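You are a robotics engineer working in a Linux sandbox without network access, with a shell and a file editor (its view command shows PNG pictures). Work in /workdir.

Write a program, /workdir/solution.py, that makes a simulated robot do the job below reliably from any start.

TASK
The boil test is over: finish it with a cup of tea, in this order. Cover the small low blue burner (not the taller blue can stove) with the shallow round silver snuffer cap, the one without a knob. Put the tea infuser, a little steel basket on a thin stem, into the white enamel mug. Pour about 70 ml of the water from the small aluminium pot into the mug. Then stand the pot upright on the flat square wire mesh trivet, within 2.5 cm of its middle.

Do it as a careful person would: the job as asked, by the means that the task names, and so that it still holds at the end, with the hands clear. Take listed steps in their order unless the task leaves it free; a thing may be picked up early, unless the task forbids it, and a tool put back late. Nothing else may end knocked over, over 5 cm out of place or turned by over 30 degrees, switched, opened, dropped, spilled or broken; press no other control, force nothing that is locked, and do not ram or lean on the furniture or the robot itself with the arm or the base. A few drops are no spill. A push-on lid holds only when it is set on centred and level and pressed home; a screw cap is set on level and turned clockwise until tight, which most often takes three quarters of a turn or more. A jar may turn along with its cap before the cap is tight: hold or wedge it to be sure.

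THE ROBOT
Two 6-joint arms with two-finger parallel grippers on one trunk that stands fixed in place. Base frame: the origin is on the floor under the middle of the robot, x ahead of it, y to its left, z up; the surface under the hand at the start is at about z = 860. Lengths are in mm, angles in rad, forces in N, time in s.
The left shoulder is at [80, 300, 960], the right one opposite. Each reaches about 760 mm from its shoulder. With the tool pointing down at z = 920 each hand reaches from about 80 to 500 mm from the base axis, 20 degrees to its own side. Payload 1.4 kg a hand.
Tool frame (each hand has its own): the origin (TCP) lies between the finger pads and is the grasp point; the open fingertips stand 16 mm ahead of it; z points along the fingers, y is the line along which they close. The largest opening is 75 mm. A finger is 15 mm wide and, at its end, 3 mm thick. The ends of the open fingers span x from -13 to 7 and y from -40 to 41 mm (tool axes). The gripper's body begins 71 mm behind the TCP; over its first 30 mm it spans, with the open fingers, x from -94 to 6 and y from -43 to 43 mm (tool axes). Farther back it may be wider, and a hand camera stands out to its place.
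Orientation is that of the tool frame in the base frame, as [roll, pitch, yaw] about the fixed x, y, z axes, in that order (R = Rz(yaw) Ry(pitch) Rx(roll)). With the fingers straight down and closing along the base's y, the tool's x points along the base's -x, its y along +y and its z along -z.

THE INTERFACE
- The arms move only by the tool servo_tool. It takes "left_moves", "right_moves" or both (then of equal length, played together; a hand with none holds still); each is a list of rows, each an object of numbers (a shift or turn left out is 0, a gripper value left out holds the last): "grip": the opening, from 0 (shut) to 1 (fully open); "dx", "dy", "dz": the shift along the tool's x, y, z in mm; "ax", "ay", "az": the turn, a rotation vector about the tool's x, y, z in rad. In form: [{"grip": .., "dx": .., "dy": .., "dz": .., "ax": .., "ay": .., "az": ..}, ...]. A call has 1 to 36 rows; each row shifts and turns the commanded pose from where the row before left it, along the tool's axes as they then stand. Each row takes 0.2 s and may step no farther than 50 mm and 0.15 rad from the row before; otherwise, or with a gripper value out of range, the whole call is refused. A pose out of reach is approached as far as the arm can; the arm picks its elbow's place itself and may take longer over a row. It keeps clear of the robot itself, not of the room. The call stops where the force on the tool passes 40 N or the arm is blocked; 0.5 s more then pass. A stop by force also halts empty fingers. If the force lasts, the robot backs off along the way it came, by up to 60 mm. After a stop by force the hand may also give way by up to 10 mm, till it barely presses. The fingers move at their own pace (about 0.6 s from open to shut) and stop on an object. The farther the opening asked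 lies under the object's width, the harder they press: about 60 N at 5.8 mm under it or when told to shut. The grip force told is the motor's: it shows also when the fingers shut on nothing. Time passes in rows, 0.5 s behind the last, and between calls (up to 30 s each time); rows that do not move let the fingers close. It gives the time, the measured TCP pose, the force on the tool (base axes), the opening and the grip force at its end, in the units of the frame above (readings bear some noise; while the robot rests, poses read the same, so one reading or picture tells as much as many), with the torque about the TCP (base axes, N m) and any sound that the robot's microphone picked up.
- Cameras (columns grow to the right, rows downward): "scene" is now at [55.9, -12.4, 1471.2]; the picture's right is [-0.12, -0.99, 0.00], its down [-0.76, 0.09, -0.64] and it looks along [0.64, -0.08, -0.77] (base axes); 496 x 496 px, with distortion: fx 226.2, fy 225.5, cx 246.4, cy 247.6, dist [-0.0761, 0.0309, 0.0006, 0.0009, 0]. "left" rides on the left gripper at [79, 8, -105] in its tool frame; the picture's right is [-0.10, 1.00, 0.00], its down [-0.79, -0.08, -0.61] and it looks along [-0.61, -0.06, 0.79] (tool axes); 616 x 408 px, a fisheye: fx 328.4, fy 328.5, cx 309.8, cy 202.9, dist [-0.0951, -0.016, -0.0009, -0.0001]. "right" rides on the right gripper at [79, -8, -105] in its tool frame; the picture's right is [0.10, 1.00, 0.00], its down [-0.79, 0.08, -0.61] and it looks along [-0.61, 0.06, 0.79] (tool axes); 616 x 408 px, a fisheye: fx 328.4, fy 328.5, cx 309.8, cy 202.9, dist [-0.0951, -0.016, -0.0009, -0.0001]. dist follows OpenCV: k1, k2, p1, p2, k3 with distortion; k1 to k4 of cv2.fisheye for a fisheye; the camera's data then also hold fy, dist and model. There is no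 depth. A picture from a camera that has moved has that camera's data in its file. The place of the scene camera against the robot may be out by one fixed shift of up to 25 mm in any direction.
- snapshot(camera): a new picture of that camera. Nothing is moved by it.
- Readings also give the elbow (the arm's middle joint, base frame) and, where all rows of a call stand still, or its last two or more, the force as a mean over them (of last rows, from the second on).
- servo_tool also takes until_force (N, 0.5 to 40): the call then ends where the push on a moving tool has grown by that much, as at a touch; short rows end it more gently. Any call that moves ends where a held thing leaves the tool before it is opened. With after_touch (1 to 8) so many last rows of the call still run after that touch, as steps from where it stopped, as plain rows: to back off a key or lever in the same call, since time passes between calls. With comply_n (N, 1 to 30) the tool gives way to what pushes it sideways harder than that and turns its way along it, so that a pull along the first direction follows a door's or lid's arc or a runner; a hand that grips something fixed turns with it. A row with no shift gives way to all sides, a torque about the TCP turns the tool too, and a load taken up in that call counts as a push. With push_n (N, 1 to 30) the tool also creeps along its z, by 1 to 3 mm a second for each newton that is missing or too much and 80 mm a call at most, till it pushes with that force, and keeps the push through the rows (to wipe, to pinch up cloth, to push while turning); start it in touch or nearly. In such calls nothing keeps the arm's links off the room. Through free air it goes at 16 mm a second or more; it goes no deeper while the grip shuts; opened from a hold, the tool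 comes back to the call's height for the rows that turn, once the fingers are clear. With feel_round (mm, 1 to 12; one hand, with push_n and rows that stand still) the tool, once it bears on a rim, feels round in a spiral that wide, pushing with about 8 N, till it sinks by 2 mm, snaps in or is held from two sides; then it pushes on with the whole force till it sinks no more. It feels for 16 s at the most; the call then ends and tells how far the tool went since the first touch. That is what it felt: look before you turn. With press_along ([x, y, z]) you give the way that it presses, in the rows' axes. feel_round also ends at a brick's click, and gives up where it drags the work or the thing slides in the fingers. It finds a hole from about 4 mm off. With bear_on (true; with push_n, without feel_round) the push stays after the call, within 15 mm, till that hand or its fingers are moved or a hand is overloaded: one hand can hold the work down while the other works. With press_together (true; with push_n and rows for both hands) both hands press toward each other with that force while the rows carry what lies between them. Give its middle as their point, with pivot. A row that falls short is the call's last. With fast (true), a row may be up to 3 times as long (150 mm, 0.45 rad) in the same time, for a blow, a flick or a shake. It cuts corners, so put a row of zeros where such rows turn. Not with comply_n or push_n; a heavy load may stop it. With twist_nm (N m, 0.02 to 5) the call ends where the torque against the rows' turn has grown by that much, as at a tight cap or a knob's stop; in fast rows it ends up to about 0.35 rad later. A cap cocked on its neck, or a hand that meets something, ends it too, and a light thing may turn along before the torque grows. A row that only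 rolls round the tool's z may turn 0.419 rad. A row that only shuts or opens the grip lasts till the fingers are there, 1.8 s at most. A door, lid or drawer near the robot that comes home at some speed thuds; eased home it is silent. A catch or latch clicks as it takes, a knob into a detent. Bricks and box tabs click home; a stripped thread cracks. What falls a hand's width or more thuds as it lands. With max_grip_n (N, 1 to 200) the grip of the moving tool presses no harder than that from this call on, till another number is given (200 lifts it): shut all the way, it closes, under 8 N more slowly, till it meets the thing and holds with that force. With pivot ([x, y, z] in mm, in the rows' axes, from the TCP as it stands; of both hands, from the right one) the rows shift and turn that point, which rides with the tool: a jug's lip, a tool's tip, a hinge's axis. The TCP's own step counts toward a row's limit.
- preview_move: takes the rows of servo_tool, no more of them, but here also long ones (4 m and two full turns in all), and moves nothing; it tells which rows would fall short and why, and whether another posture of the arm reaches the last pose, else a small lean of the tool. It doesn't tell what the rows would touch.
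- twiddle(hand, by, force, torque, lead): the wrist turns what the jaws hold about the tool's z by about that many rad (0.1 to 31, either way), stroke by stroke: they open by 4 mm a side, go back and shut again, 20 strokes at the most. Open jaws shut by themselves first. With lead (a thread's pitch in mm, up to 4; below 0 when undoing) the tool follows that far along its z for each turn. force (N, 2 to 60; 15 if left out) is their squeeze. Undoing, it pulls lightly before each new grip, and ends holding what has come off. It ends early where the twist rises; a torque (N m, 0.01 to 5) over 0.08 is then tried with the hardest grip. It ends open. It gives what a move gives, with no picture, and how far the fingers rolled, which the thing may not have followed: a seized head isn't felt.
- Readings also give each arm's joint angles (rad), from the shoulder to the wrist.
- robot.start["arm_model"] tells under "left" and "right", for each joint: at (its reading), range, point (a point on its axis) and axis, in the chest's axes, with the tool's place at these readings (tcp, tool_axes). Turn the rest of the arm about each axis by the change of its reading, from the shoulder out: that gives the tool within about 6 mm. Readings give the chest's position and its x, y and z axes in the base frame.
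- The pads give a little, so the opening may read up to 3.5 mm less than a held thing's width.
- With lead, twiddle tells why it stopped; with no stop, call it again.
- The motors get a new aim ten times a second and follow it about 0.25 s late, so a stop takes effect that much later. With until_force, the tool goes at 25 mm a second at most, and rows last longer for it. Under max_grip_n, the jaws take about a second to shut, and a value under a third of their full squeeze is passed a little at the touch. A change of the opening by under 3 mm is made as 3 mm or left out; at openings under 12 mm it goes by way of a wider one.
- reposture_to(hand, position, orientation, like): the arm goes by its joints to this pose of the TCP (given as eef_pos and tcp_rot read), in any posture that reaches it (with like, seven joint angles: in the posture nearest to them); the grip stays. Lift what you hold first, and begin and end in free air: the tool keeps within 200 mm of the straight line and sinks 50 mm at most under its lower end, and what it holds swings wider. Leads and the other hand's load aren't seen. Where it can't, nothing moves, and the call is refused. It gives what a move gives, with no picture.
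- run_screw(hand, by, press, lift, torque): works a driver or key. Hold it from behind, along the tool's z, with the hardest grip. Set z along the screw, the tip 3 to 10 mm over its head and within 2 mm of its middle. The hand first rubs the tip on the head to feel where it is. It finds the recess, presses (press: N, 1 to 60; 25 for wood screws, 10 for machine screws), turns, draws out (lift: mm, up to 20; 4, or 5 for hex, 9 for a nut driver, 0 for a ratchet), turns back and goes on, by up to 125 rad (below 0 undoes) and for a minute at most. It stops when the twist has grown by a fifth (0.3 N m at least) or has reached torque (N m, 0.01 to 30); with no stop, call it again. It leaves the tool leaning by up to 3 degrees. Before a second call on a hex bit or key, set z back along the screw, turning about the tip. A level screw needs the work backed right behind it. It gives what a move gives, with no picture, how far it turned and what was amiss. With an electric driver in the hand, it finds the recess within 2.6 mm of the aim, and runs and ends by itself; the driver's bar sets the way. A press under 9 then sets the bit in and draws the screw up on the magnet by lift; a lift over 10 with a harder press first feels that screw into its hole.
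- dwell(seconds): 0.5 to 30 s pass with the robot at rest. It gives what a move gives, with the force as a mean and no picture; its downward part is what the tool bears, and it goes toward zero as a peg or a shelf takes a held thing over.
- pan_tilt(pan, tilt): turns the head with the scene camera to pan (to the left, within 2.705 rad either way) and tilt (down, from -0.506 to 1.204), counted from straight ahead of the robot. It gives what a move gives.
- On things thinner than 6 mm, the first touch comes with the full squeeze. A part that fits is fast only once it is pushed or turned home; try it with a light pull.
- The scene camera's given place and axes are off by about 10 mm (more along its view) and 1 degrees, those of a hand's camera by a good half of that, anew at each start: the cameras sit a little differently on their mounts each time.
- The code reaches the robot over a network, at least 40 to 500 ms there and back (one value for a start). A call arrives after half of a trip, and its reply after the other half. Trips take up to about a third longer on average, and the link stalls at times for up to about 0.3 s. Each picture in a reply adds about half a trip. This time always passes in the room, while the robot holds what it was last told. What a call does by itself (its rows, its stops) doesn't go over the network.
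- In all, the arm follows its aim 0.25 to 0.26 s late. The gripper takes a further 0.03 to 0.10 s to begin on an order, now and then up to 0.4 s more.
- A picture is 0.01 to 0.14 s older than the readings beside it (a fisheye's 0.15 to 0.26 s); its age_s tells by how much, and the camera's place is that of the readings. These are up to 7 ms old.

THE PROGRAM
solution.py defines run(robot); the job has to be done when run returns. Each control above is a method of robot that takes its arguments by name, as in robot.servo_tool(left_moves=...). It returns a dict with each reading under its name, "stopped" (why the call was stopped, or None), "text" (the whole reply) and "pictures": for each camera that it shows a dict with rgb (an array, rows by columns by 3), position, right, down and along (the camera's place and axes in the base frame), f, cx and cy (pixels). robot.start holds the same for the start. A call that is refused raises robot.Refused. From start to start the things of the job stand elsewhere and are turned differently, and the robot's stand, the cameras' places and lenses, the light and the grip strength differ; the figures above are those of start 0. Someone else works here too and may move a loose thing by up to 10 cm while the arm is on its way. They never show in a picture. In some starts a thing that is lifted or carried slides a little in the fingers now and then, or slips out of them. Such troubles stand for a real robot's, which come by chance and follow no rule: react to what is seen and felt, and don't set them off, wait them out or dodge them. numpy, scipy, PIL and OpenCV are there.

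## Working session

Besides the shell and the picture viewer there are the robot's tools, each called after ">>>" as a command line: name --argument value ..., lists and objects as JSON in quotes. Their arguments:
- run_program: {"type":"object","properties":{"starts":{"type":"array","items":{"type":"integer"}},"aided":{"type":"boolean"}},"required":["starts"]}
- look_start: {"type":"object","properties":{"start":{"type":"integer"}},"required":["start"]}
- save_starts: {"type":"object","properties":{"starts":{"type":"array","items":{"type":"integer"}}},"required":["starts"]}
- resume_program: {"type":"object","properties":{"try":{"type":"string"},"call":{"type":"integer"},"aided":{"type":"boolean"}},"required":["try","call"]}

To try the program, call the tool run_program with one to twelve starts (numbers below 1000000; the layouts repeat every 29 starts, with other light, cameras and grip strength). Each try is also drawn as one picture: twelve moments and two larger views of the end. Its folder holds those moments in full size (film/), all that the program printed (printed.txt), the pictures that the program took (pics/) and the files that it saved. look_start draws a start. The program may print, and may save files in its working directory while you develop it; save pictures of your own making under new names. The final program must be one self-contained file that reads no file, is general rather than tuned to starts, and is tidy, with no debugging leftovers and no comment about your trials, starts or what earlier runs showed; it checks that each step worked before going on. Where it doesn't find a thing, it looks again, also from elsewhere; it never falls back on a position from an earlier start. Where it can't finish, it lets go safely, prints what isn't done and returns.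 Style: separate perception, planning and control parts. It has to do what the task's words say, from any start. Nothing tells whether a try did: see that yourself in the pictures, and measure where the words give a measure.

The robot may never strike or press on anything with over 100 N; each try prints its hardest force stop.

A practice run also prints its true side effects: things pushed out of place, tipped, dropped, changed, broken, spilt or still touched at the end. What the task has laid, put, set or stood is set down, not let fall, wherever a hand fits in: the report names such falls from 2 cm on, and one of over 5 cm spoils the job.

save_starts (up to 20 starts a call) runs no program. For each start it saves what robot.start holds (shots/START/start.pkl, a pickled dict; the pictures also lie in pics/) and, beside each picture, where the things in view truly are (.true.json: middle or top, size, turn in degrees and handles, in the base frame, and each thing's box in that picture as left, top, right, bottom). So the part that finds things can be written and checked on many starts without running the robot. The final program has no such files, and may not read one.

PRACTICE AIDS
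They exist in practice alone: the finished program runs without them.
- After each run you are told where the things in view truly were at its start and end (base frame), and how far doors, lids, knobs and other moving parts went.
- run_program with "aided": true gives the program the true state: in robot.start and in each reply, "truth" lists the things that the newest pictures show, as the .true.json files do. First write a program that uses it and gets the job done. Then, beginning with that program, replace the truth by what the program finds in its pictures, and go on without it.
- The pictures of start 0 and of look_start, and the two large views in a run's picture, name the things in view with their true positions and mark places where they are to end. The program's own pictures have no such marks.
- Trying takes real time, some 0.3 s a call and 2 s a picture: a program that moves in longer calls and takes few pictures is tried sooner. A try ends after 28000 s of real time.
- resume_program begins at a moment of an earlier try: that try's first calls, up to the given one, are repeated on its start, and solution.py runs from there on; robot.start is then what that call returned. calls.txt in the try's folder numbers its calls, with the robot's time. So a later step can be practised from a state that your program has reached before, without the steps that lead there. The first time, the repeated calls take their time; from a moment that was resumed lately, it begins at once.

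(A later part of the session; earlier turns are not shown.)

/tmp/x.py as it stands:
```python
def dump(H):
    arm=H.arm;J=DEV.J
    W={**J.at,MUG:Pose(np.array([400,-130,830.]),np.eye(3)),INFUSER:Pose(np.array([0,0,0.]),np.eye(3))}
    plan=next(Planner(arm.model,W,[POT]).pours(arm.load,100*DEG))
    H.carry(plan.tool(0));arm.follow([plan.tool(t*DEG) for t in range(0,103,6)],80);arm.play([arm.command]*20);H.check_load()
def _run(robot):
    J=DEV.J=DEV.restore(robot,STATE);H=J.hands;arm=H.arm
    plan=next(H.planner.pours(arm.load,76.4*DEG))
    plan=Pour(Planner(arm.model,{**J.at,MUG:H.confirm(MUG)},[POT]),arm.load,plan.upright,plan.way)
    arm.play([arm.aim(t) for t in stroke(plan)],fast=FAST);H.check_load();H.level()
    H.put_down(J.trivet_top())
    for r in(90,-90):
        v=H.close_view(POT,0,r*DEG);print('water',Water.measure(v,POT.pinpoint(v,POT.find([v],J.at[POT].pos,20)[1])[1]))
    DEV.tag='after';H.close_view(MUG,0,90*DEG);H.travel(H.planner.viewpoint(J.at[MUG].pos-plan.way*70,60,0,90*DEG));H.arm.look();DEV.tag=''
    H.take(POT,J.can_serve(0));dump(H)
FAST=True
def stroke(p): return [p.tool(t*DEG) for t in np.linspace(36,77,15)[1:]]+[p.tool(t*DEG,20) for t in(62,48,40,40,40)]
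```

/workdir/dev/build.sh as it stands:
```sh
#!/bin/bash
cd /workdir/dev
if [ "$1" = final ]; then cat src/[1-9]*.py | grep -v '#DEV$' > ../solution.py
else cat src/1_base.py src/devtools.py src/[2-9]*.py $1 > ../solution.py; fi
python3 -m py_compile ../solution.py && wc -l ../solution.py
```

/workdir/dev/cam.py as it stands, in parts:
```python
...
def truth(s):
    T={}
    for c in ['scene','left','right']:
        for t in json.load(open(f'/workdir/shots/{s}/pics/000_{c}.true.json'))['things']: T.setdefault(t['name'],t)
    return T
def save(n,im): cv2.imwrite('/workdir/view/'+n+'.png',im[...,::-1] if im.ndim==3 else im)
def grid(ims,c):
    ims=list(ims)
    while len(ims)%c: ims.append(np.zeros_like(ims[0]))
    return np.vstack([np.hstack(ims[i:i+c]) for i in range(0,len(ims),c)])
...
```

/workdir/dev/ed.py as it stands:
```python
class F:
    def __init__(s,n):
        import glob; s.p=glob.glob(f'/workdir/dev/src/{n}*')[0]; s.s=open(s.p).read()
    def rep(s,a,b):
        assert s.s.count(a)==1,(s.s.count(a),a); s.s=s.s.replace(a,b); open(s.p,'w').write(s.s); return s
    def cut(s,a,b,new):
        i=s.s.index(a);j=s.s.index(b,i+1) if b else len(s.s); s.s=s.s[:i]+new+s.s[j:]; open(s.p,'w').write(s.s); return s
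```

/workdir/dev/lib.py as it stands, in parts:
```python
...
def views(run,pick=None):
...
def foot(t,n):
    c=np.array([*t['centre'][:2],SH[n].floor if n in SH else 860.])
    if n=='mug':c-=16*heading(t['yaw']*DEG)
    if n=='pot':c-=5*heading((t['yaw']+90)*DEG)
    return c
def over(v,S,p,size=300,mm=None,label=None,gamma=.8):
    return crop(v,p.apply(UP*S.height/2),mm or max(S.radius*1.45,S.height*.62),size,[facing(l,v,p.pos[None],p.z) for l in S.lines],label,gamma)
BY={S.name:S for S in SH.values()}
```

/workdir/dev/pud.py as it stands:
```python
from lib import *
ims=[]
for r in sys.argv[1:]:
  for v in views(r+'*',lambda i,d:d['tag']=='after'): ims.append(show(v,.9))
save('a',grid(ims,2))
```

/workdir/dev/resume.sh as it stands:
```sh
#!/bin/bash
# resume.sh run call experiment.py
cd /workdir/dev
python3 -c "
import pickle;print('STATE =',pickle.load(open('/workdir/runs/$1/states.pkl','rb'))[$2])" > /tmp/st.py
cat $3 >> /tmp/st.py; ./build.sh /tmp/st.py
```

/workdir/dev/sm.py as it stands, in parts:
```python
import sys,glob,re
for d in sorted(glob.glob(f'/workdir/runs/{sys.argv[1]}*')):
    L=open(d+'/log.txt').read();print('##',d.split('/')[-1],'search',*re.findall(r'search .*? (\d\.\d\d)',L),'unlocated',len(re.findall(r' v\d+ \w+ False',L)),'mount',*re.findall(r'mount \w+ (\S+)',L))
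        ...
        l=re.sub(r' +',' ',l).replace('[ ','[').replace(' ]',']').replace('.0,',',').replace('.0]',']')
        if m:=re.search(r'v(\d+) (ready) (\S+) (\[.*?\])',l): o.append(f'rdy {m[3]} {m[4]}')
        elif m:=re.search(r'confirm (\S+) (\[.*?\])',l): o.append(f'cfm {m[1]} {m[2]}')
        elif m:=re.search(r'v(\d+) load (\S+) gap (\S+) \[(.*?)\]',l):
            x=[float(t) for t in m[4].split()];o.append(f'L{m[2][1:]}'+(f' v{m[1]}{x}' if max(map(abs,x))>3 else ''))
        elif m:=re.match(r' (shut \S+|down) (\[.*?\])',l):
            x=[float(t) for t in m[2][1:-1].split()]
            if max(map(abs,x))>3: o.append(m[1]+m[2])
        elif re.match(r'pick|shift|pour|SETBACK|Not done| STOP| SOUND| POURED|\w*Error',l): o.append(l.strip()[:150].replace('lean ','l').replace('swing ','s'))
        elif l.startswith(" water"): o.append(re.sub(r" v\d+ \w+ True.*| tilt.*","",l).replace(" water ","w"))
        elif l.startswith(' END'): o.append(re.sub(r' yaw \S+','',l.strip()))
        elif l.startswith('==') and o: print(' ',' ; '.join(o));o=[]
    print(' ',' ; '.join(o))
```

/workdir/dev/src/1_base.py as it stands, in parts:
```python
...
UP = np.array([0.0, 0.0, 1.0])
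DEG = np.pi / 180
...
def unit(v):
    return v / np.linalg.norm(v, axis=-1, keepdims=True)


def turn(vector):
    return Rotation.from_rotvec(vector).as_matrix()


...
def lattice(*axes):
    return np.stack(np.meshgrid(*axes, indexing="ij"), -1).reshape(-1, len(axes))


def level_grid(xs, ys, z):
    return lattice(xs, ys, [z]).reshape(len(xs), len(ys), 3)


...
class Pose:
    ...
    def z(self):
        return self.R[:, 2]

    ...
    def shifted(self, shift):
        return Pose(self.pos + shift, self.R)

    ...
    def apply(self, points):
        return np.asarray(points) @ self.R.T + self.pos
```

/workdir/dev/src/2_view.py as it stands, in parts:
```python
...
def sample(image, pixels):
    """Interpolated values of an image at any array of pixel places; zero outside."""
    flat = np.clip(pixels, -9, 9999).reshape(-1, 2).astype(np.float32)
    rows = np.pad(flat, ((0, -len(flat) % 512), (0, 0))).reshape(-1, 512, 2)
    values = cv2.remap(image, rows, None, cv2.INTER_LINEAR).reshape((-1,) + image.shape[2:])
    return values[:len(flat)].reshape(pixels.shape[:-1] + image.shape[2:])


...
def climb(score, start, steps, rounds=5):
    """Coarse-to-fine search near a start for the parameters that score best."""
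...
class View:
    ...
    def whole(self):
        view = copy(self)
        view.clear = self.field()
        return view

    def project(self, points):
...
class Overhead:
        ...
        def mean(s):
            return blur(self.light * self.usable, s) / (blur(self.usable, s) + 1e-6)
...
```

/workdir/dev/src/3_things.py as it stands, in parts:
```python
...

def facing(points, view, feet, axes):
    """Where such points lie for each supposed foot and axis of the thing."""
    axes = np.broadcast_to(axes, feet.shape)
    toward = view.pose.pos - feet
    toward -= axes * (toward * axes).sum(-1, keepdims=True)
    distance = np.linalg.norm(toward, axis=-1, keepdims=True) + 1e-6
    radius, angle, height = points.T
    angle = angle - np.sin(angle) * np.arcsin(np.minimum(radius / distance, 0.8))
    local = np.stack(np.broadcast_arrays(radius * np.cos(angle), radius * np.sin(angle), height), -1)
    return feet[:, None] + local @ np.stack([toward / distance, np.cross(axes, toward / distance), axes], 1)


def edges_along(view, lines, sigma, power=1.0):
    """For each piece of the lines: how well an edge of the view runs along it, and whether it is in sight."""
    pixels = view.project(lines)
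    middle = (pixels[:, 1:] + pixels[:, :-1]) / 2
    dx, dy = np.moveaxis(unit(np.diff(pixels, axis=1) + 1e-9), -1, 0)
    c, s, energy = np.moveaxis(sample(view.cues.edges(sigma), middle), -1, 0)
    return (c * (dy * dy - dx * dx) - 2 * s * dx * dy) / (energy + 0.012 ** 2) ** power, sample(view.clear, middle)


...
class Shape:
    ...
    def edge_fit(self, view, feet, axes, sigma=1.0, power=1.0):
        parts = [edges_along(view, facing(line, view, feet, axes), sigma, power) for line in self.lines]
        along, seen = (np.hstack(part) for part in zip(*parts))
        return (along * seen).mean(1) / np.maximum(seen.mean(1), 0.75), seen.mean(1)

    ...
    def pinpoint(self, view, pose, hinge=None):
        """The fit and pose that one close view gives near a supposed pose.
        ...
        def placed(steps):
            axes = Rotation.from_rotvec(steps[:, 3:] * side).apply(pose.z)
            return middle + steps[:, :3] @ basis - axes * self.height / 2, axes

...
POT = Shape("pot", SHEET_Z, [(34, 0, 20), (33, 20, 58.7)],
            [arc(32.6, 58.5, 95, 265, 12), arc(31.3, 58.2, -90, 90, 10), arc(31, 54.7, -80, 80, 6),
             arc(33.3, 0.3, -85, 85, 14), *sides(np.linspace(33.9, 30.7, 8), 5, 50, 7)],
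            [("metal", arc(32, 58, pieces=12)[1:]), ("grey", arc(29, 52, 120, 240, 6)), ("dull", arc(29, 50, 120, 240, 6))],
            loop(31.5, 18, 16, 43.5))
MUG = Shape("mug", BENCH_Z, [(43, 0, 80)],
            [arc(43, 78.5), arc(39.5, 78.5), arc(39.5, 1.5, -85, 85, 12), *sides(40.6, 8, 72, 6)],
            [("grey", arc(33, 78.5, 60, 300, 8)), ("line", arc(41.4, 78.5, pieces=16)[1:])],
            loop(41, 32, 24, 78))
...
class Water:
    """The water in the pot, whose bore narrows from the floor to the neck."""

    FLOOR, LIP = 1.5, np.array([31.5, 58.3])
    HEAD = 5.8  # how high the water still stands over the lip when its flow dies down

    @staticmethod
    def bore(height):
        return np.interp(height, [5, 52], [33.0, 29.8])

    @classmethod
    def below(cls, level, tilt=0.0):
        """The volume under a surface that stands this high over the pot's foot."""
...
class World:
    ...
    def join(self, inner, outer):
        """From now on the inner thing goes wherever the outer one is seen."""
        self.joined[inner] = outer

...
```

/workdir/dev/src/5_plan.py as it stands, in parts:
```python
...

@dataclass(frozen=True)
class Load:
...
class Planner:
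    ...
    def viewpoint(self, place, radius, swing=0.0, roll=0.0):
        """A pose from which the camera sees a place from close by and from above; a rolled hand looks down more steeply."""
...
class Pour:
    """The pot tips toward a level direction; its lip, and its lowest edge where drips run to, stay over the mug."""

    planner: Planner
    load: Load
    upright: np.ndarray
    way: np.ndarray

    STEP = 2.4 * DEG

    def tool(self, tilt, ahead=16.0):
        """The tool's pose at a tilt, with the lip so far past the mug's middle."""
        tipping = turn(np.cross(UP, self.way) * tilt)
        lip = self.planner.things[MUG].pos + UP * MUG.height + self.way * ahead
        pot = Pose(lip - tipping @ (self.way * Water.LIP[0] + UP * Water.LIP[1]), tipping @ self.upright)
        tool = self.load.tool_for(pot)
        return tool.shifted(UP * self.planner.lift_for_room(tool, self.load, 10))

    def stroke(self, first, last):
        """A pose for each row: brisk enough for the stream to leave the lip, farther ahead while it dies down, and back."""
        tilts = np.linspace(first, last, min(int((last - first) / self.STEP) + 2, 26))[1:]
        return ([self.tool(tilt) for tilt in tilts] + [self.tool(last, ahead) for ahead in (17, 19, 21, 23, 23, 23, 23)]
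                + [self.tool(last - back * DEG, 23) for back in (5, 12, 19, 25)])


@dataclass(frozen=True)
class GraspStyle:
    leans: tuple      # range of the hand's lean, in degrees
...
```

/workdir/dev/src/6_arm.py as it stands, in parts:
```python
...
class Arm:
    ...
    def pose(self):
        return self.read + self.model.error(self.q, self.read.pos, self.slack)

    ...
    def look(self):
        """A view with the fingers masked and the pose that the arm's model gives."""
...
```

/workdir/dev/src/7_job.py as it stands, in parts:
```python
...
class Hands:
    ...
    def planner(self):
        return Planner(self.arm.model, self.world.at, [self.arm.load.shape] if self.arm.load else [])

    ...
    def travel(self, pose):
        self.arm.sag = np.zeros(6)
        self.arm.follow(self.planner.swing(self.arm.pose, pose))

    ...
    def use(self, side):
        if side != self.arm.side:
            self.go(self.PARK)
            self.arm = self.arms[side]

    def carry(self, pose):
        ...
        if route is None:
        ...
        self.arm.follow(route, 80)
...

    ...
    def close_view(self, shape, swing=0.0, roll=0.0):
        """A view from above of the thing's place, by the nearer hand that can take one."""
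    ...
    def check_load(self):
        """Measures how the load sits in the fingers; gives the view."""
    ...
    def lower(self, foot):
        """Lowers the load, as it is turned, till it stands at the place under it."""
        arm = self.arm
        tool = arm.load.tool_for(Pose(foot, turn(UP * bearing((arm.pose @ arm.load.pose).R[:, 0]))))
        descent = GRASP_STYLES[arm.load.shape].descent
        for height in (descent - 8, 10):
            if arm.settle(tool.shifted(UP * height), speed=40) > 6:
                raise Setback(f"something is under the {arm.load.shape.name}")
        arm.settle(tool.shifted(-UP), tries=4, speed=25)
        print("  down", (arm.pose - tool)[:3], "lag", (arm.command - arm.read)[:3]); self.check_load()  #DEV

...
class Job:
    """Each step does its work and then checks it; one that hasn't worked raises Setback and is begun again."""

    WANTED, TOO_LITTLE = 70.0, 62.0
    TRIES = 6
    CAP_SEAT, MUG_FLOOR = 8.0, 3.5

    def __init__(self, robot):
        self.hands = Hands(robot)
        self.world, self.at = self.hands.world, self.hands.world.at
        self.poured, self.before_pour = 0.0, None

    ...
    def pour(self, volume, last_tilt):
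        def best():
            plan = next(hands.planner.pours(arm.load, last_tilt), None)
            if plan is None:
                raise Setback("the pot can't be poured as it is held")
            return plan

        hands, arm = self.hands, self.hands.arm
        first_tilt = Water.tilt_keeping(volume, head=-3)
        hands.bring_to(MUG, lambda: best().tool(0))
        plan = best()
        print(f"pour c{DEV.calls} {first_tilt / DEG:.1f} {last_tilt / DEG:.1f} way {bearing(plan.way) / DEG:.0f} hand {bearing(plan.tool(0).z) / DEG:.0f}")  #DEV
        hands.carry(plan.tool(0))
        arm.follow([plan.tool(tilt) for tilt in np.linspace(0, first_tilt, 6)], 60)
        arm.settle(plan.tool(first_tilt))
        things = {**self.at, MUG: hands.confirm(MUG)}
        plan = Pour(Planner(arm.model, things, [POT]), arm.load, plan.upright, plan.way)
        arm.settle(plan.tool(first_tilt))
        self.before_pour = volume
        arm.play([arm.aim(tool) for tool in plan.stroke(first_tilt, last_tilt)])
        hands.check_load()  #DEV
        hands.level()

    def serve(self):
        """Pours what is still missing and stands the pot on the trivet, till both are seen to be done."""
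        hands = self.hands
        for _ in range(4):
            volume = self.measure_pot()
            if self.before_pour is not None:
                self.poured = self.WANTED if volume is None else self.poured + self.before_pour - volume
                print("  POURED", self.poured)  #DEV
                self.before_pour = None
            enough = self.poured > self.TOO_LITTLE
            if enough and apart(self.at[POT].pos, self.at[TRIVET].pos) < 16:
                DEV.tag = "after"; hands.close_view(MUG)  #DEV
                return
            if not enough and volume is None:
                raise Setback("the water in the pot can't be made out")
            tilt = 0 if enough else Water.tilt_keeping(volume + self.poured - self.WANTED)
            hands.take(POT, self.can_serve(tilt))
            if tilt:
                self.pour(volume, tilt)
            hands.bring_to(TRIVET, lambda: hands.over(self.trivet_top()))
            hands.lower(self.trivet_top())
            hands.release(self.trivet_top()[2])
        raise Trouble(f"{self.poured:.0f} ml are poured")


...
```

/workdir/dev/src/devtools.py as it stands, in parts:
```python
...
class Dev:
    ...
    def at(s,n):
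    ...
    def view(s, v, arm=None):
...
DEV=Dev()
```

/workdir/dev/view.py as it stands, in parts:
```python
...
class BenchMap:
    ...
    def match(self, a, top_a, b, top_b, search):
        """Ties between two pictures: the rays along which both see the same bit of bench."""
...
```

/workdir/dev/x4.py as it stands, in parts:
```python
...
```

>>> resume_program --try "022_start25" --call 239 --aided true

```text
start 25: the program ran to its end; ended at 566 s after 58 calls; force stops 0; side effects: pot tipped; spilled 26 ml or g; pot is still touched; tea infuser is still touched; mug is still touched; something was spilt; picture: runs/026_start25/film.png
truly, at the start (base frame, mm): silver snuffer cap middle [680.0, 168.0, 871.0], turned -71.0 degrees; small blue burner middle [687.0, 82.0, 873.0], turned -114.0 degrees; steel tea infuser middle [485.0, 232.0, 912.0], turned 49.0 degrees; enamel mug middle [558.0, -264.0, 900.0], turned -4.0 degrees; aluminium pot middle [694.0, -59.0, 891.0], turned 92.0 degrees; mesh trivet top top [545.0, 30.0, 862.0], turned -90.0 degrees; scale power button middle [719.0, -182.0, 876.0], slid to -0.0 (shut 0.0, open 2.0); teaspoon middle [655.0, -500.0, 867.0], turned -87.0 degrees; scale tare button middle [743.0, -265.0, 876.0], slid to -0.0 (shut 0.0, open 2.0); square mesh trivet middle [545.0, 30.0, 861.0], turned -90.0 degrees; white bottle cap middle [790.0, -345.0, 867.0], turned -90.0 degrees; black digital scale middle [786.0, -207.0, 869.0], turned -74.0 degrees; lighter trigger middle [667.0, 490.0, 881.0], slid to -0.0 (shut 0.0, open 3.0); green long lighter middle [669.0, 463.0, 870.0], turned -86.0 degrees
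truly, at the end (base frame, mm): silver snuffer cap middle [686.0, 83.0, 879.0], turned -88.0 degrees; small blue burner middle [687.0, 82.0, 873.0], turned -114.0 degrees; steel tea infuser middle [530.0, -265.0, 917.0], turned -19.0 degrees; enamel mug middle [558.0, -264.0, 900.0], turned -4.0 degrees; aluminium pot middle [389.0, -129.0, 977.0], turned 35.0 degrees; mesh trivet top top [545.0, 30.0, 862.0], turned -90.0 degrees; square mesh trivet middle [545.0, 30.0, 861.0], turned -90.0 degrees; scale power button middle [719.0, -182.0, 876.0], slid to -0.0 (shut 0.0, open 2.0); aluminium heat sheet middle [744.0, 29.0, 861.0], turned -90.0 degrees; black digital scale middle [786.0, -207.0, 869.0], turned -74.0 degrees; green long lighter middle [669.0, 463.0, 870.0], turned -86.0 degrees
truly, parts that move: scale power button slides from 0 (shut) to 2 (open) mm: -0 at the start, -0 to -0 on the way, -0 at the end; scale tare button slides from 0 (shut) to 2 (open) mm: -0 at the start, -0 to -0 on the way, -0 at the end; lighter trigger slides from 0 (shut) to 3 (open) mm: -0 at the start, -0 to -0 on the way, -0 at the end
```

```bash
cd /workdir/dev && grep -v settle ../runs/026*/log.txt | cut -c1-130; python3 pud.py 025 026
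```

```text
  v0 load 0.53 gap 62.8 [-0.6 -0.9  0.1  0.  -0.7] vs truth [10.   4.6 -2. ] tilt 35.8/39
  confirm 0.62 [-1.68 -0.56 -1.91] vs truth [ 9.3  5.8 -1.9] tilt 0.0/0
  v1 load 0.43 gap 62.5 [ 3.3  1.7 -2.5  0.   4.5] vs truth [ 8.   8.8 -2.5] tilt 43.7/44
  v2 load 0.58 gap 62.3 [-4.1 -0.2  4.2  0.  -3. ] vs truth [5.2 8.3 3. ] tilt 3.3/2
  down [2.92 2.03 4.15] lag [ -5.75  -1.29 -12.86]
  v3 load 0.56 gap 62.3 [ 0.5 -0.3 -0.6  0.   0. ] vs truth [5.2 8.3 2.6] tilt 1.5/3
water (np.float32(0.45661813), np.float64(31.41359749705589))
water (np.float32(0.70830303), np.float64(33.915053071241154))
  v8 pot 0.69 [-2 -4] | snu 0.66 [2 1]
pick pot c37 right lean 46 swing 0 (24, 24, 0)
  v9 ready 0.63 [1.56 1.67 1.68] vs truth [5.9 7.9 2. ] tilt 0.0/0
  shut 61.8 [ 0.44 -1.23 -0.32] lag [0.85 1.64 0.65] vs truth [4.9 8.9 2. ] tilt 0.0/0
  v10 load 0.65 gap 61.8 [ 0.7  1.   1.  -0.  -1.1] vs truth [5.  8.5 1.9] tilt 1.1/1
  v11 load 0.55 gap 61.5 [ 1.8  0.6  1.7 -0.   4.9] vs truth [ 5.3 14.5 -6.1] tilt 104.1/101
```

View /workdir/view/a.png

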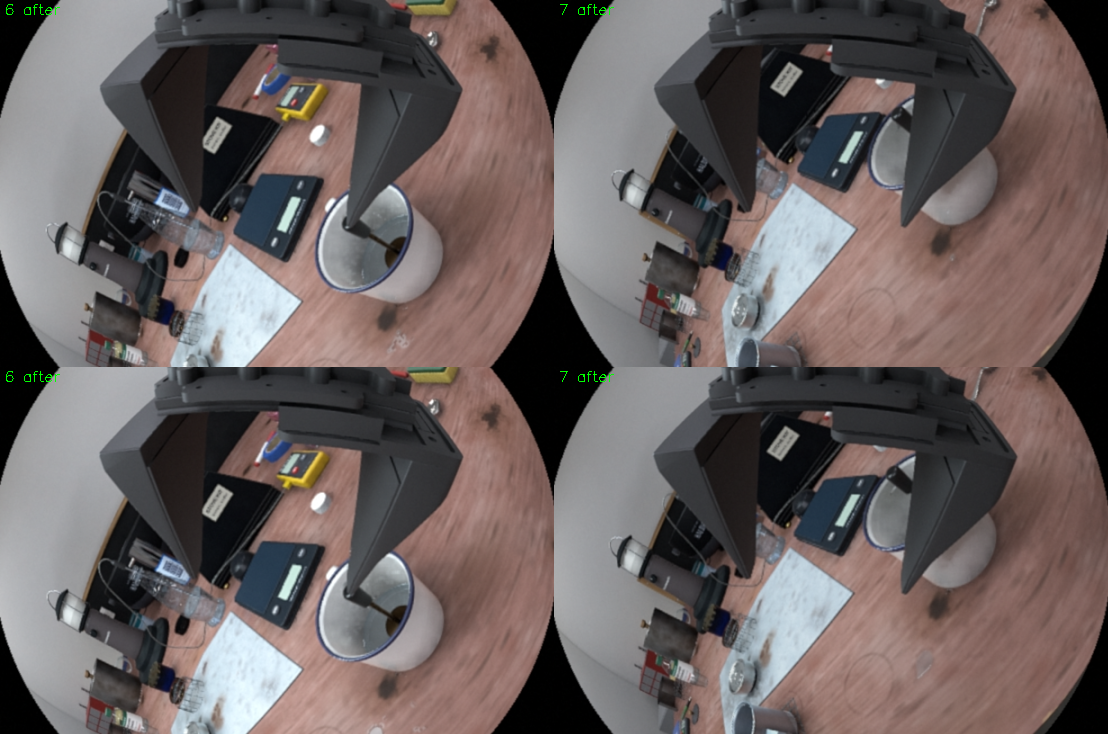

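```bash
cd /workdir/dev && cat x4.py - > /tmp/x.py <<'E'
FAST=True
def stroke(p): return [p.tool(t*DEG,np.interp(t,[55,77],[16,20])) for t in np.linspace(36,77,15)[1:]]+[p.tool(t*DEG,a) for t,a in[(65,25),(52,40),(40,44)]+[(32,38)]*6]
E
./resume.sh 022_start25 238 /tmp/x.py
```

```text
1850 ../solution.py
```

>>> resume_program --try "022_start25" --call 239 --aided true

```text
start 25: the program ran to its end; ended at 565 s after 58 calls; force stops 0; side effects: pot tipped; spilled 26 ml or g; pot is still touched; tea infuser is still touched; mug is still touched; something was spilt; picture: runs/027_start25/film.png
truly, at the start (base frame, mm): silver snuffer cap middle [680.0, 168.0, 871.0], turned -71.0 degrees; small blue burner middle [687.0, 82.0, 873.0], turned -114.0 degrees; steel tea infuser middle [485.0, 232.0, 912.0], turned 49.0 degrees; enamel mug middle [558.0, -264.0, 900.0], turned -4.0 degrees; aluminium pot middle [694.0, -59.0, 891.0], turned 92.0 degrees; mesh trivet top top [545.0, 30.0, 862.0], turned -90.0 degrees; scale power button middle [719.0, -182.0, 876.0], slid to -0.0 (shut 0.0, open 2.0); teaspoon middle [655.0, -500.0, 867.0], turned -87.0 degrees; scale tare button middle [743.0, -265.0, 876.0], slid to -0.0 (shut 0.0, open 2.0); square mesh trivet middle [545.0, 30.0, 861.0], turned -90.0 degrees; white bottle cap middle [790.0, -345.0, 867.0], turned -90.0 degrees; black digital scale middle [786.0, -207.0, 869.0], turned -74.0 degrees; lighter trigger middle [667.0, 490.0, 881.0], slid to -0.0 (shut 0.0, open 3.0); green long lighter middle [669.0, 463.0, 870.0], turned -86.0 degrees
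truly, at the end (base frame, mm): silver snuffer cap middle [686.0, 83.0, 879.0], turned -88.0 degrees; small blue burner middle [687.0, 82.0, 873.0], turned -114.0 degrees; steel tea infuser middle [530.0, -265.0, 917.0], turned -19.0 degrees; enamel mug middle [558.0, -264.0, 900.0], turned -4.0 degrees; aluminium pot middle [387.0, -130.0, 978.0], turned 35.0 degrees; mesh trivet top top [545.0, 30.0, 862.0], turned -90.0 degrees; square mesh trivet middle [545.0, 30.0, 861.0], turned -90.0 degrees; scale power button middle [719.0, -182.0, 876.0], slid to -0.0 (shut 0.0, open 2.0); aluminium heat sheet middle [744.0, 29.0, 861.0], turned -90.0 degrees; black digital scale middle [786.0, -207.0, 869.0], turned -74.0 degrees; green long lighter middle [669.0, 463.0, 870.0], turned -86.0 degrees
truly, parts that move: scale power button slides from 0 (shut) to 2 (open) mm: -0 at the start, -0 to -0 on the way, -0 at the end; scale tare button slides from 0 (shut) to 2 (open) mm: -0 at the start, -0 to -0 on the way, -0 at the end; lighter trigger slides from 0 (shut) to 3 (open) mm: -0 at the start, -0 to -0 on the way, -0 at the end
```

```bash
cd /workdir/dev && grep -v settle ../runs/027*/log.txt | cut -c1-130 | sed -n '3p;7,8p'; cat > t1.py <<'E'
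from lib import *
ims=[]
for r in('025','026','027'):
  v=views(r+'*',lambda i,d:d['tag']=='after')[1];m=foot(v.truth['mug'],'mug')
  g=level_grid(m[0]+np.arange(70,-170,-.8),m[1]+np.arange(190,-50,-.8),860)
  im=sample(v.rgb,v.project(g)).astype(np.uint8).copy();cv2.putText(im,r,(4,14),0,.5,(0,255,0));ims.append(im)
ims.append(cv2.resize(cv2.imread(sorted(glob.glob('/workdir/runs/025*/film/*'))[-1])[...,::-1],(300,300)))
for v in views('022_start25',lambda i,d:i in(36,38,39,41)):
    f,p=POT.pinpoint(v.whole(),v.tool@v.held,hinge=v.tool.R[:,1]);ims.append(over(v,POT,p,300,label=f"{np.arccos(p.z[2])/DEG:.1f}/{v.truth['pot']['tilt']}"))
save('a',grid(ims,4))
E
python3 t1.py
```

```text
  v1 load 0.51 gap 62.4 [ 0.4  1.  -0.   0.   1.1] vs truth [ 9.7  7.8 -1.9] tilt 33.7/36
water (np.float32(0.37456846), np.float64(29.741601944074514))
water (np.float32(0.6499008), np.float64(32.24828726739205))
```

View /workdir/view/a.png

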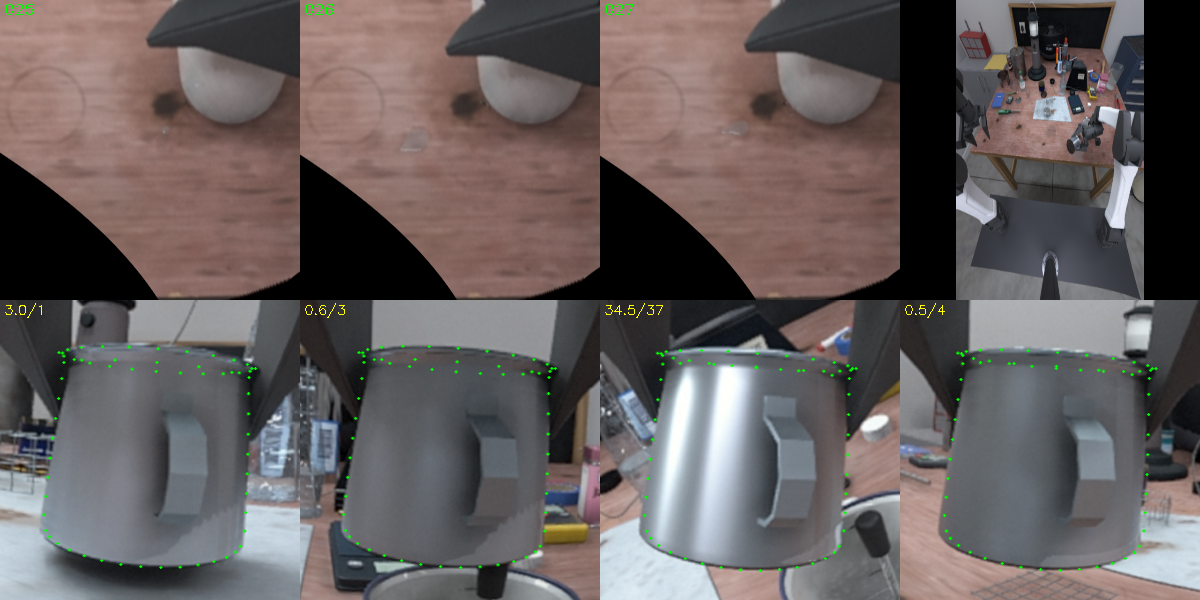

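```bash
cd /workdir/dev && cat > t1.py <<'E'
from lib import *
for r in('022_start25','022_start11','022_start17','019_start11'):
  o=[]
  for v in views(r,lambda i,d:d.get('load')=='pot'):
    f,p=POT.pinpoint(v.whole(),v.tool@v.held,hinge=v.tool.R[:,1]);o.append(f"{np.arccos(p.z[2])/DEG:.1f}/{v.truth['pot']['tilt']}({f:.2f})".replace('0.','.'))
  print(*o)
E
python3 t1.py; python3 - <<'E'
from ed import F
F(3).cut("def facing(","def edges_along",'''def facing(points, view, feet, axes):
    """Where such points lie for each supposed foot and axis of the thing; seen from below, a rim's outline is its near side."""
    axes = np.broadcast_to(axes, feet.shape)
    eye_height = ((view.pose.pos - feet) * axes).sum(-1, keepdims=True)
    toward = view.pose.pos - feet - axes * eye_height
    distance = np.linalg.norm(toward, axis=-1, keepdims=True) + 1e-6
    radius, angle, height = points.T
    angle = angle - np.sin(angle) * np.arcsin(np.minimum(radius / distance, 0.8))
    near = radius * np.cos(angle)
    local = np.stack(np.broadcast_arrays(np.where(height > eye_height, abs(near), near), radius * np.sin(angle), height), -1)
    return feet[:, None] + local @ np.stack([toward / distance, np.cross(axes, toward / distance), axes], 1)


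''')
F(3).rep("HEAD = 5.8  # how high the water still stands over the lip when its flow dies down","HEAD = 7.0  # how high the water stands over the lip in a brisk pour")
F(5).rep("STEP = 2.4 * DEG","STEP = 2.9 * DEG").cut("    def stroke(","@dataclass",'''    def stroke(self, first, last):
        """A pose for each row. A slow stream would cling to the wall, so the pot tips briskly, and sharply back to drip off."""
        tilts = np.linspace(first, last, int(np.clip((last - first) / self.STEP + 1.5, 3, 27)))[1:]
        forth = [(tilt, np.interp(tilt / DEG, [55, 77], [16, 20])) for tilt in tilts]
        back = [(max(last - by * DEG, 0), ahead) for by, ahead in [(12, 25), (25, 40), (37, 44)] + [(45, 38)] * 6]
        return [self.tool(*where) for where in forth + back]


''').rep('''"""The pot tips toward a level direction; its lip, and its lowest edge where drips run to, stay over the mug."""''','''"""The pot tips toward a level direction, about its lip, low over the mug."""''')
F(7).rep("plan.stroke(first_tilt, last_tilt)])","plan.stroke(first_tilt, last_tilt)], fast=True)").rep("70.0, 62.0","70.0, 56.0")
F(7).rep('''DEV.tag = "after"; hands.close_view(MUG)  #DEV''','''DEV.tag = "after"; hands.travel(hands.planner.viewpoint(self.at[MUG].pos - DEV.way * 50, 90) or hands.arm.pose); hands.arm.look()  #DEV''')
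F(7).rep("        hands.carry(plan.tool(0))\n","        DEV.way = plan.way  #DEV\n        hands.carry(plan.tool(0))\n")
E
echo; python3 t1.py; grep -A6 "^pour c" ../runs/022_start11/log.txt | grep -o "tilt.*"
```

```text
3.0/1(.44) 1.0/3(.51) .6/3(.51) 34.5/37(.52) 52.6/55(.46) .5/4(.52) 2.0/4(.50) .8/1(.50)
3.4/1(.43) 3.6/3(.41) 3.0/3(.48) 36.4/38(.43) 57.9/57(.42) 1.1/2(.46) 1.8/2(.45) 1.6/0(.45)
2.8/1(.38) 1.2/1(.54) 3.9/1(.50) 4.3/1(.58) .8/6(.60) .2/6(.60) 35.5/40(.57) 53.2/57(.50) .9/6(.58) .4/6(.63) 1.4/4(.62)
1.7/1(.40) .7/1(.50) .1/0(.53) 34.7/34(.42) 5.7/49(.43) 1.0/1(.44) .6/1(.47) 1.2/1(.47)

.8/1(.47) 4.7/3(.50) 3.8/3(.52) 37.7/37(.52) 55.5/55(.58) 5.5/4(.58) 2.4/4(.52) .4/1(.56)
4.1/1(.63) .6/3(.62) 2.6/3(.63) 37.5/38(.60) 58.8/57(.60) .6/2(.65) 1.8/2(.64) 1.2/0(.63)
3.2/1(.59) 1.6/1(.66) 1.2/1(.65) 1.3/1(.53) 8.9/6(.56) .8/6(.59) 35.2/40(.57) 57.0/57(.51) 1.5/6(.51) 1.6/6(.57) 6.1/4(.55)
1.7/1(.56) 1.0/1(.64) 2.6/0(.66) 34.1/34(.57) 5.5/49(.61) 2.1/1(.66) .6/1(.68) 1.5/1(.70)
tilt 36.4/38
tilt 0.0/0
tilt 57.9/57
```

```bash
cd /workdir/dev && cat > t2.py <<'E'
from lib import *
ims=[]
for v in views('022_start17',lambda i,d:i in(38,39,40,43)):
    f,p=POT.pinpoint(v.whole(),v.tool@v.held,hinge=v.tool.R[:,1]);ims.append(over(v,POT,p,380,40,label=f"{np.arccos(p.z[2])/DEG:.1f}/{v.truth['pot']['tilt']}"))
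save('a',grid(ims,4))
E
python3 t2.py
```

```text
(no output)
```

View /workdir/view/a.png

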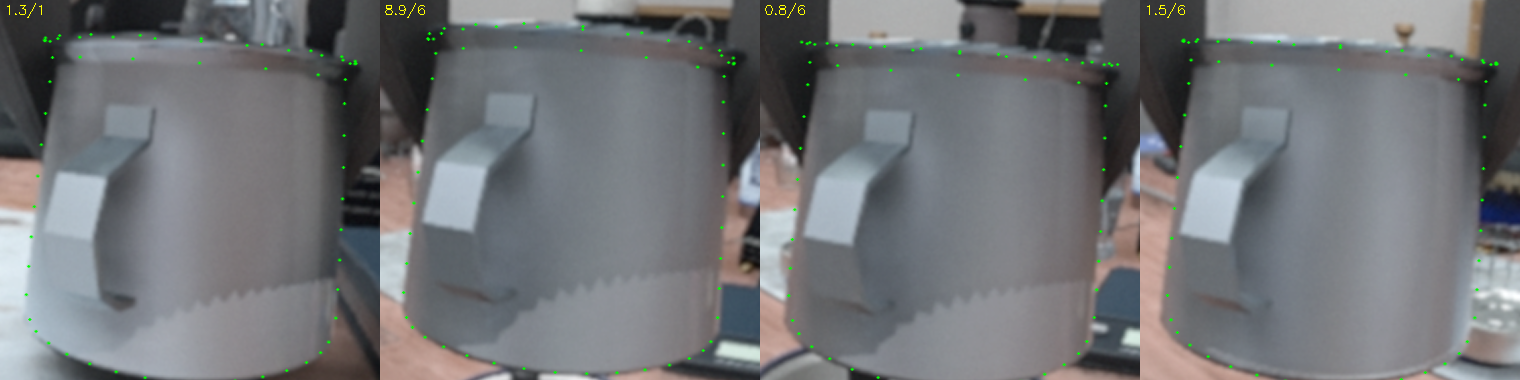

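```bash
cd /workdir/dev && python3 - <<'E'
from ed import F
F(3).rep('''            return self.edge_fit(view, *placed(steps), sigma, 0.75)[0] * (1 - 0.2 * surprise / (1 + surprise))
''','''            trust = 1 - 0.2 * surprise / (1 + surprise) - 0.1 * (steps[:, 3] != 0)
            return self.edge_fit(view, *placed(steps), sigma, 0.75)[0] * trust
''')
E
cat > t1.py <<'E'
from lib import *
for r,name,first,last in(('022_start25','pot',36,42),('022_start17','pot',38,44),('022_start11','pot',32,38),('022_start25','snuffer cap',13,15),('022_start17','snuffer cap',13,16),('022_start11','infuser',21,23),('019_start1','infuser',27,29))[int(sys.argv[1])::2]:
  V=views(r,lambda i,d:d.get('load')==name and first<=i<=last);S=BY[name];print(r,name,end=' ')
  for t,sl in((0,0),(8,0),(-8,0),(16,0),(0,6)):
    o=[]
    for v in V:
      h=V[0].held;T=Pose(np.array([0,0,5.]),turn([0,t*DEG,0]))@Pose(np.array([0,0,-5.]),np.eye(3))
      f,p=S.pinpoint(v.whole(),(v.tool@T@h).shifted(UP*sl),hinge=v.tool.R[:,1]);d=p-v.tool@h;o.append(round(d[3:]@v.tool.R[:,1]/DEG) if not sl else round(d[2]))
    print(f'| {t},{sl}:',*o,end=' ')
  print()
E
python3 t1.py 0 > /tmp/a & python3 t1.py 1; wait; cat /tmp/a
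```

```text
022_start17 pot | 0,0: 0 0 0 0 0 0 0 | 8,0: 4 5 4 8 4 -3 2 | -8,0: -3 4 -6 -6 -8 -7 -4 | 16,0: 4 16 16 16 1 16 -3 | 0,6: -1 -2 -1 -2 -2 -2 -2 
022_start25 snuffer cap | 0,0: 0 0 0 | 8,0: 0 1 1 | -8,0: 1 0 -1 | 16,0: 1 -1 -1 | 0,6: 0 -1 -1 
022_start11 infuser | 0,0: 0 0 0 | 8,0: 8 8 8 | -8,0: -1 4 4 | 16,0: 1 5 16 | 0,6: 1 1 1 
022_start25 pot | 0,0: 0 0 0 0 0 0 0 | 8,0: -1 1 1 8 0 3 3 | -8,0: -1 1 -8 -8 0 -8 -8 | 16,0: -1 1 -3 1 0 3 3 | 0,6: -1 -2 -2 -1 0 -3 -2 
022_start11 pot | 0,0: 0 0 0 0 0 0 0 | 8,0: 4 3 1 8 3 3 8 | -8,0: 3 0 0 -1 3 0 0 | 16,0: 4 3 1 5 4 2 0 | 0,6: 0 0 0 -1 -1 0 0 
022_start17 snuffer cap | 0,0: 0 0 0 0 | 8,0: 0 1 1 1 | -8,0: 0 1 1 1 | 16,0: 1 1 1 1 | 0,6: -1 -2 -2 -2 
019_start1 infuser | 0,0: 0 0 0 | 8,0: 1 8 8 | -8,0: -8 0 -8 | 16,0: -1 -1 1 | 0,6: 3 3 3 
```

```bash
cd /workdir/dev && cat > t1.py <<'E'
from lib import *
import matplotlib; matplotlib.use('Agg')
E
python3 t1.py 2>&1 | tail -1; cat > t1.py <<'E'
from lib import *
def prof(S,v,pose,sigma,power):
    v=v.whole();side=v.tool.R[:,1];mid=pose.apply(UP*S.height*.75);ray=unit(mid-v.pose.pos);B=np.array([side,np.cross(side,ray),ray]);o=[]
    for t in T:
        ax=turn(side*t*DEG)@pose.z
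        sc=lambda s:S.edge_fit(v,mid+s@B-ax*S.height*.75,ax,sigma,power)[0]
        g=lattice([-1,0,1],np.arange(-10,10.1,.7),np.arange(-12,13,2));o.append(climb(sc,g[sc(g).argmax()],[.5,.4,1],3)[1])
    return np.array(o)/max(o)
T=np.arange(-16,17,2)
D=[]
for r,first,last in(('022_start25',36,42),('022_start17',38,44),('022_start11',32,38)):
    V=views(r,lambda i,d:d.get('load')=='pot' and first<=i<=last);D+=[(v,v.tool@V[0].held) for v in V[::2]]
for sigma,power in[(.8,.75),(.8,.5),(.8,1),(1.5,.5),(1.5,1),(.6,.6)][int(sys.argv[1])::2]:
    P=np.array([prof(POT,v,p,sigma,power) for v,p in D]);print(sigma,power,T[P.argmax(1)],(P.mean(0)[::2]*100).round().astype(int))
E
python3 t1.py 0 > /tmp/a & python3 t1.py 1; wait; cat /tmp/a
```

```text
ModuleNotFoundError: No module named 'matplotlib'
0.8 0.5 [-2 -6  4 -2 -2  4  0  2  4  0  0  0] [63 70 80 92 98 96 79 67 65]
1.5 0.5 [-2 -4  2 -2 -2 -4  2 -4  2  2  4  0] [66 75 84 93 97 96 81 73 71]
0.6 0.6 [-2  2  0  4 -2  4  0  2  4  0  0  0] [62 69 79 91 98 96 79 66 64]
0.8 0.75 [-2  2  0 -2 -2 -2  0  2  4  0  4  0] [64 72 80 91 97 96 81 72 70]
0.8 1 [ 2  0  0  2 -4 -2  0 -6  4  2  0  0] [67 75 83 91 97 96 86 84 81]
1.5 1 [-8 12  0  0 -4 -6  2 -6  4  0  2  2] [72 82 90 93 96 95 92 91 90]
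```

```bash
cd /workdir/dev && python3 - <<'E'
from ed import F
F(3).rep("1 - 0.2 * surprise / (1 + surprise) - 0.1 * (steps[:, 3] != 0)","1 - 0.15 * surprise / (1 + surprise) - 0.05 * (steps[:, 3] != 0)").rep("sigma, 0.75)[0] * trust","sigma, 0.65)[0] * trust")
s=open('sm.py').read()
s=s.replace("o.append(f'rdy {m[3]} {m[4]}')","o.append(f'r{m[3][1:]}'+big(m[4]))").replace("o.append(f'cfm {m[1]} {m[2]}')","o.append(f'c{m[1][1:]}'+big(m[2]))")
s=s.replace("for d in sorted","""def big(t,k=5):
    x=[round(float(u)) for u in t.strip('[]').split()];return str(x).replace(' ','') if max(map(abs,x))>=k else ''
for d in sorted""")
s=s.replace("""x=[float(t) for t in m[4].split()];o.append(f'L{m[2][1:]}'+(f' v{m[1]}{x}' if max(map(abs,x))>3 else ''))""","""
            if big(m[4]) or float(m[2])<.4: o.append(f'v{m[1]}L{m[2][1:]}'+big(m[4]))""")
s=s.replace("if max(map(abs,x))>3: o.append(m[1]+m[2])","if big(m[2]): o.append(m[1]+big(m[2]))")
s=s.replace("o.append(re.sub(r' yaw \\S+','',l.strip()))","o.append(re.sub(r' (sight|infuser|trivet).*','',l.strip()))").replace('| tilt.*"','| handle.*"').replace("' ; '.join(o)","' '.join(o).replace(', ',',').replace('pick ','').replace('snuffer ','')")
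s=s.replace("re.match(r'pick|shift|pour|SETBACK|Not done| STOP| SOUND| POURED|\\w*Error',l): o.append(l.strip()[:150]","re.match(r'pick|shift|pour|SETBACK|Not done| STOP| SOUND| POURED|\\w*Error',l): o.append(l.strip()[:9 if 'POURED' in l else 110]")
open('sm.py','w').write(s)
F(7).rep('''(arm.command - arm.read)[:3]); self.check_load()  #DEV''','''(arm.command - arm.read)[:3])  #DEV''')
E
python3 sm.py 022_start25; ./build.sh
```

```text
## 022_start25 search 0.64 0.76 0.79 0.60 0.56 0.76 unlocated 0 mount 0.98 0.96
  cap c49 left l52 s10 (13,14,16) r.77[5,-2,0] c.90 END [-0.77 1.03 8.] bur 0.00
  shift infuser [400. 0. 860.] infuser c107 left l28 s0 (24,24,0) r.74 down[4,-4,6] v23L.73[6,0,-5,0,3] infuser c145 right l32 s0 (24,24,4) r.78 v29L.32[-7,0,4,0,-5] END 0.75
  w0.69 96.2 w0.58 97.8 w0.67 96.2 pot c201 right l60 s0 (24,24,22) r.62 pour c231 36.0 76.4 way -60 hand -5 c.72[-6,0,5] w0.20 45.5 w0.10 82.3 w0.09 98.5 w0.16 46.3 w0.09 98.5 w0.12 84.7 w0.22 136.4 END tri 0.71 [-4 -4] [6.08 3.4 2.] POURED 70
1836 ../solution.py
```

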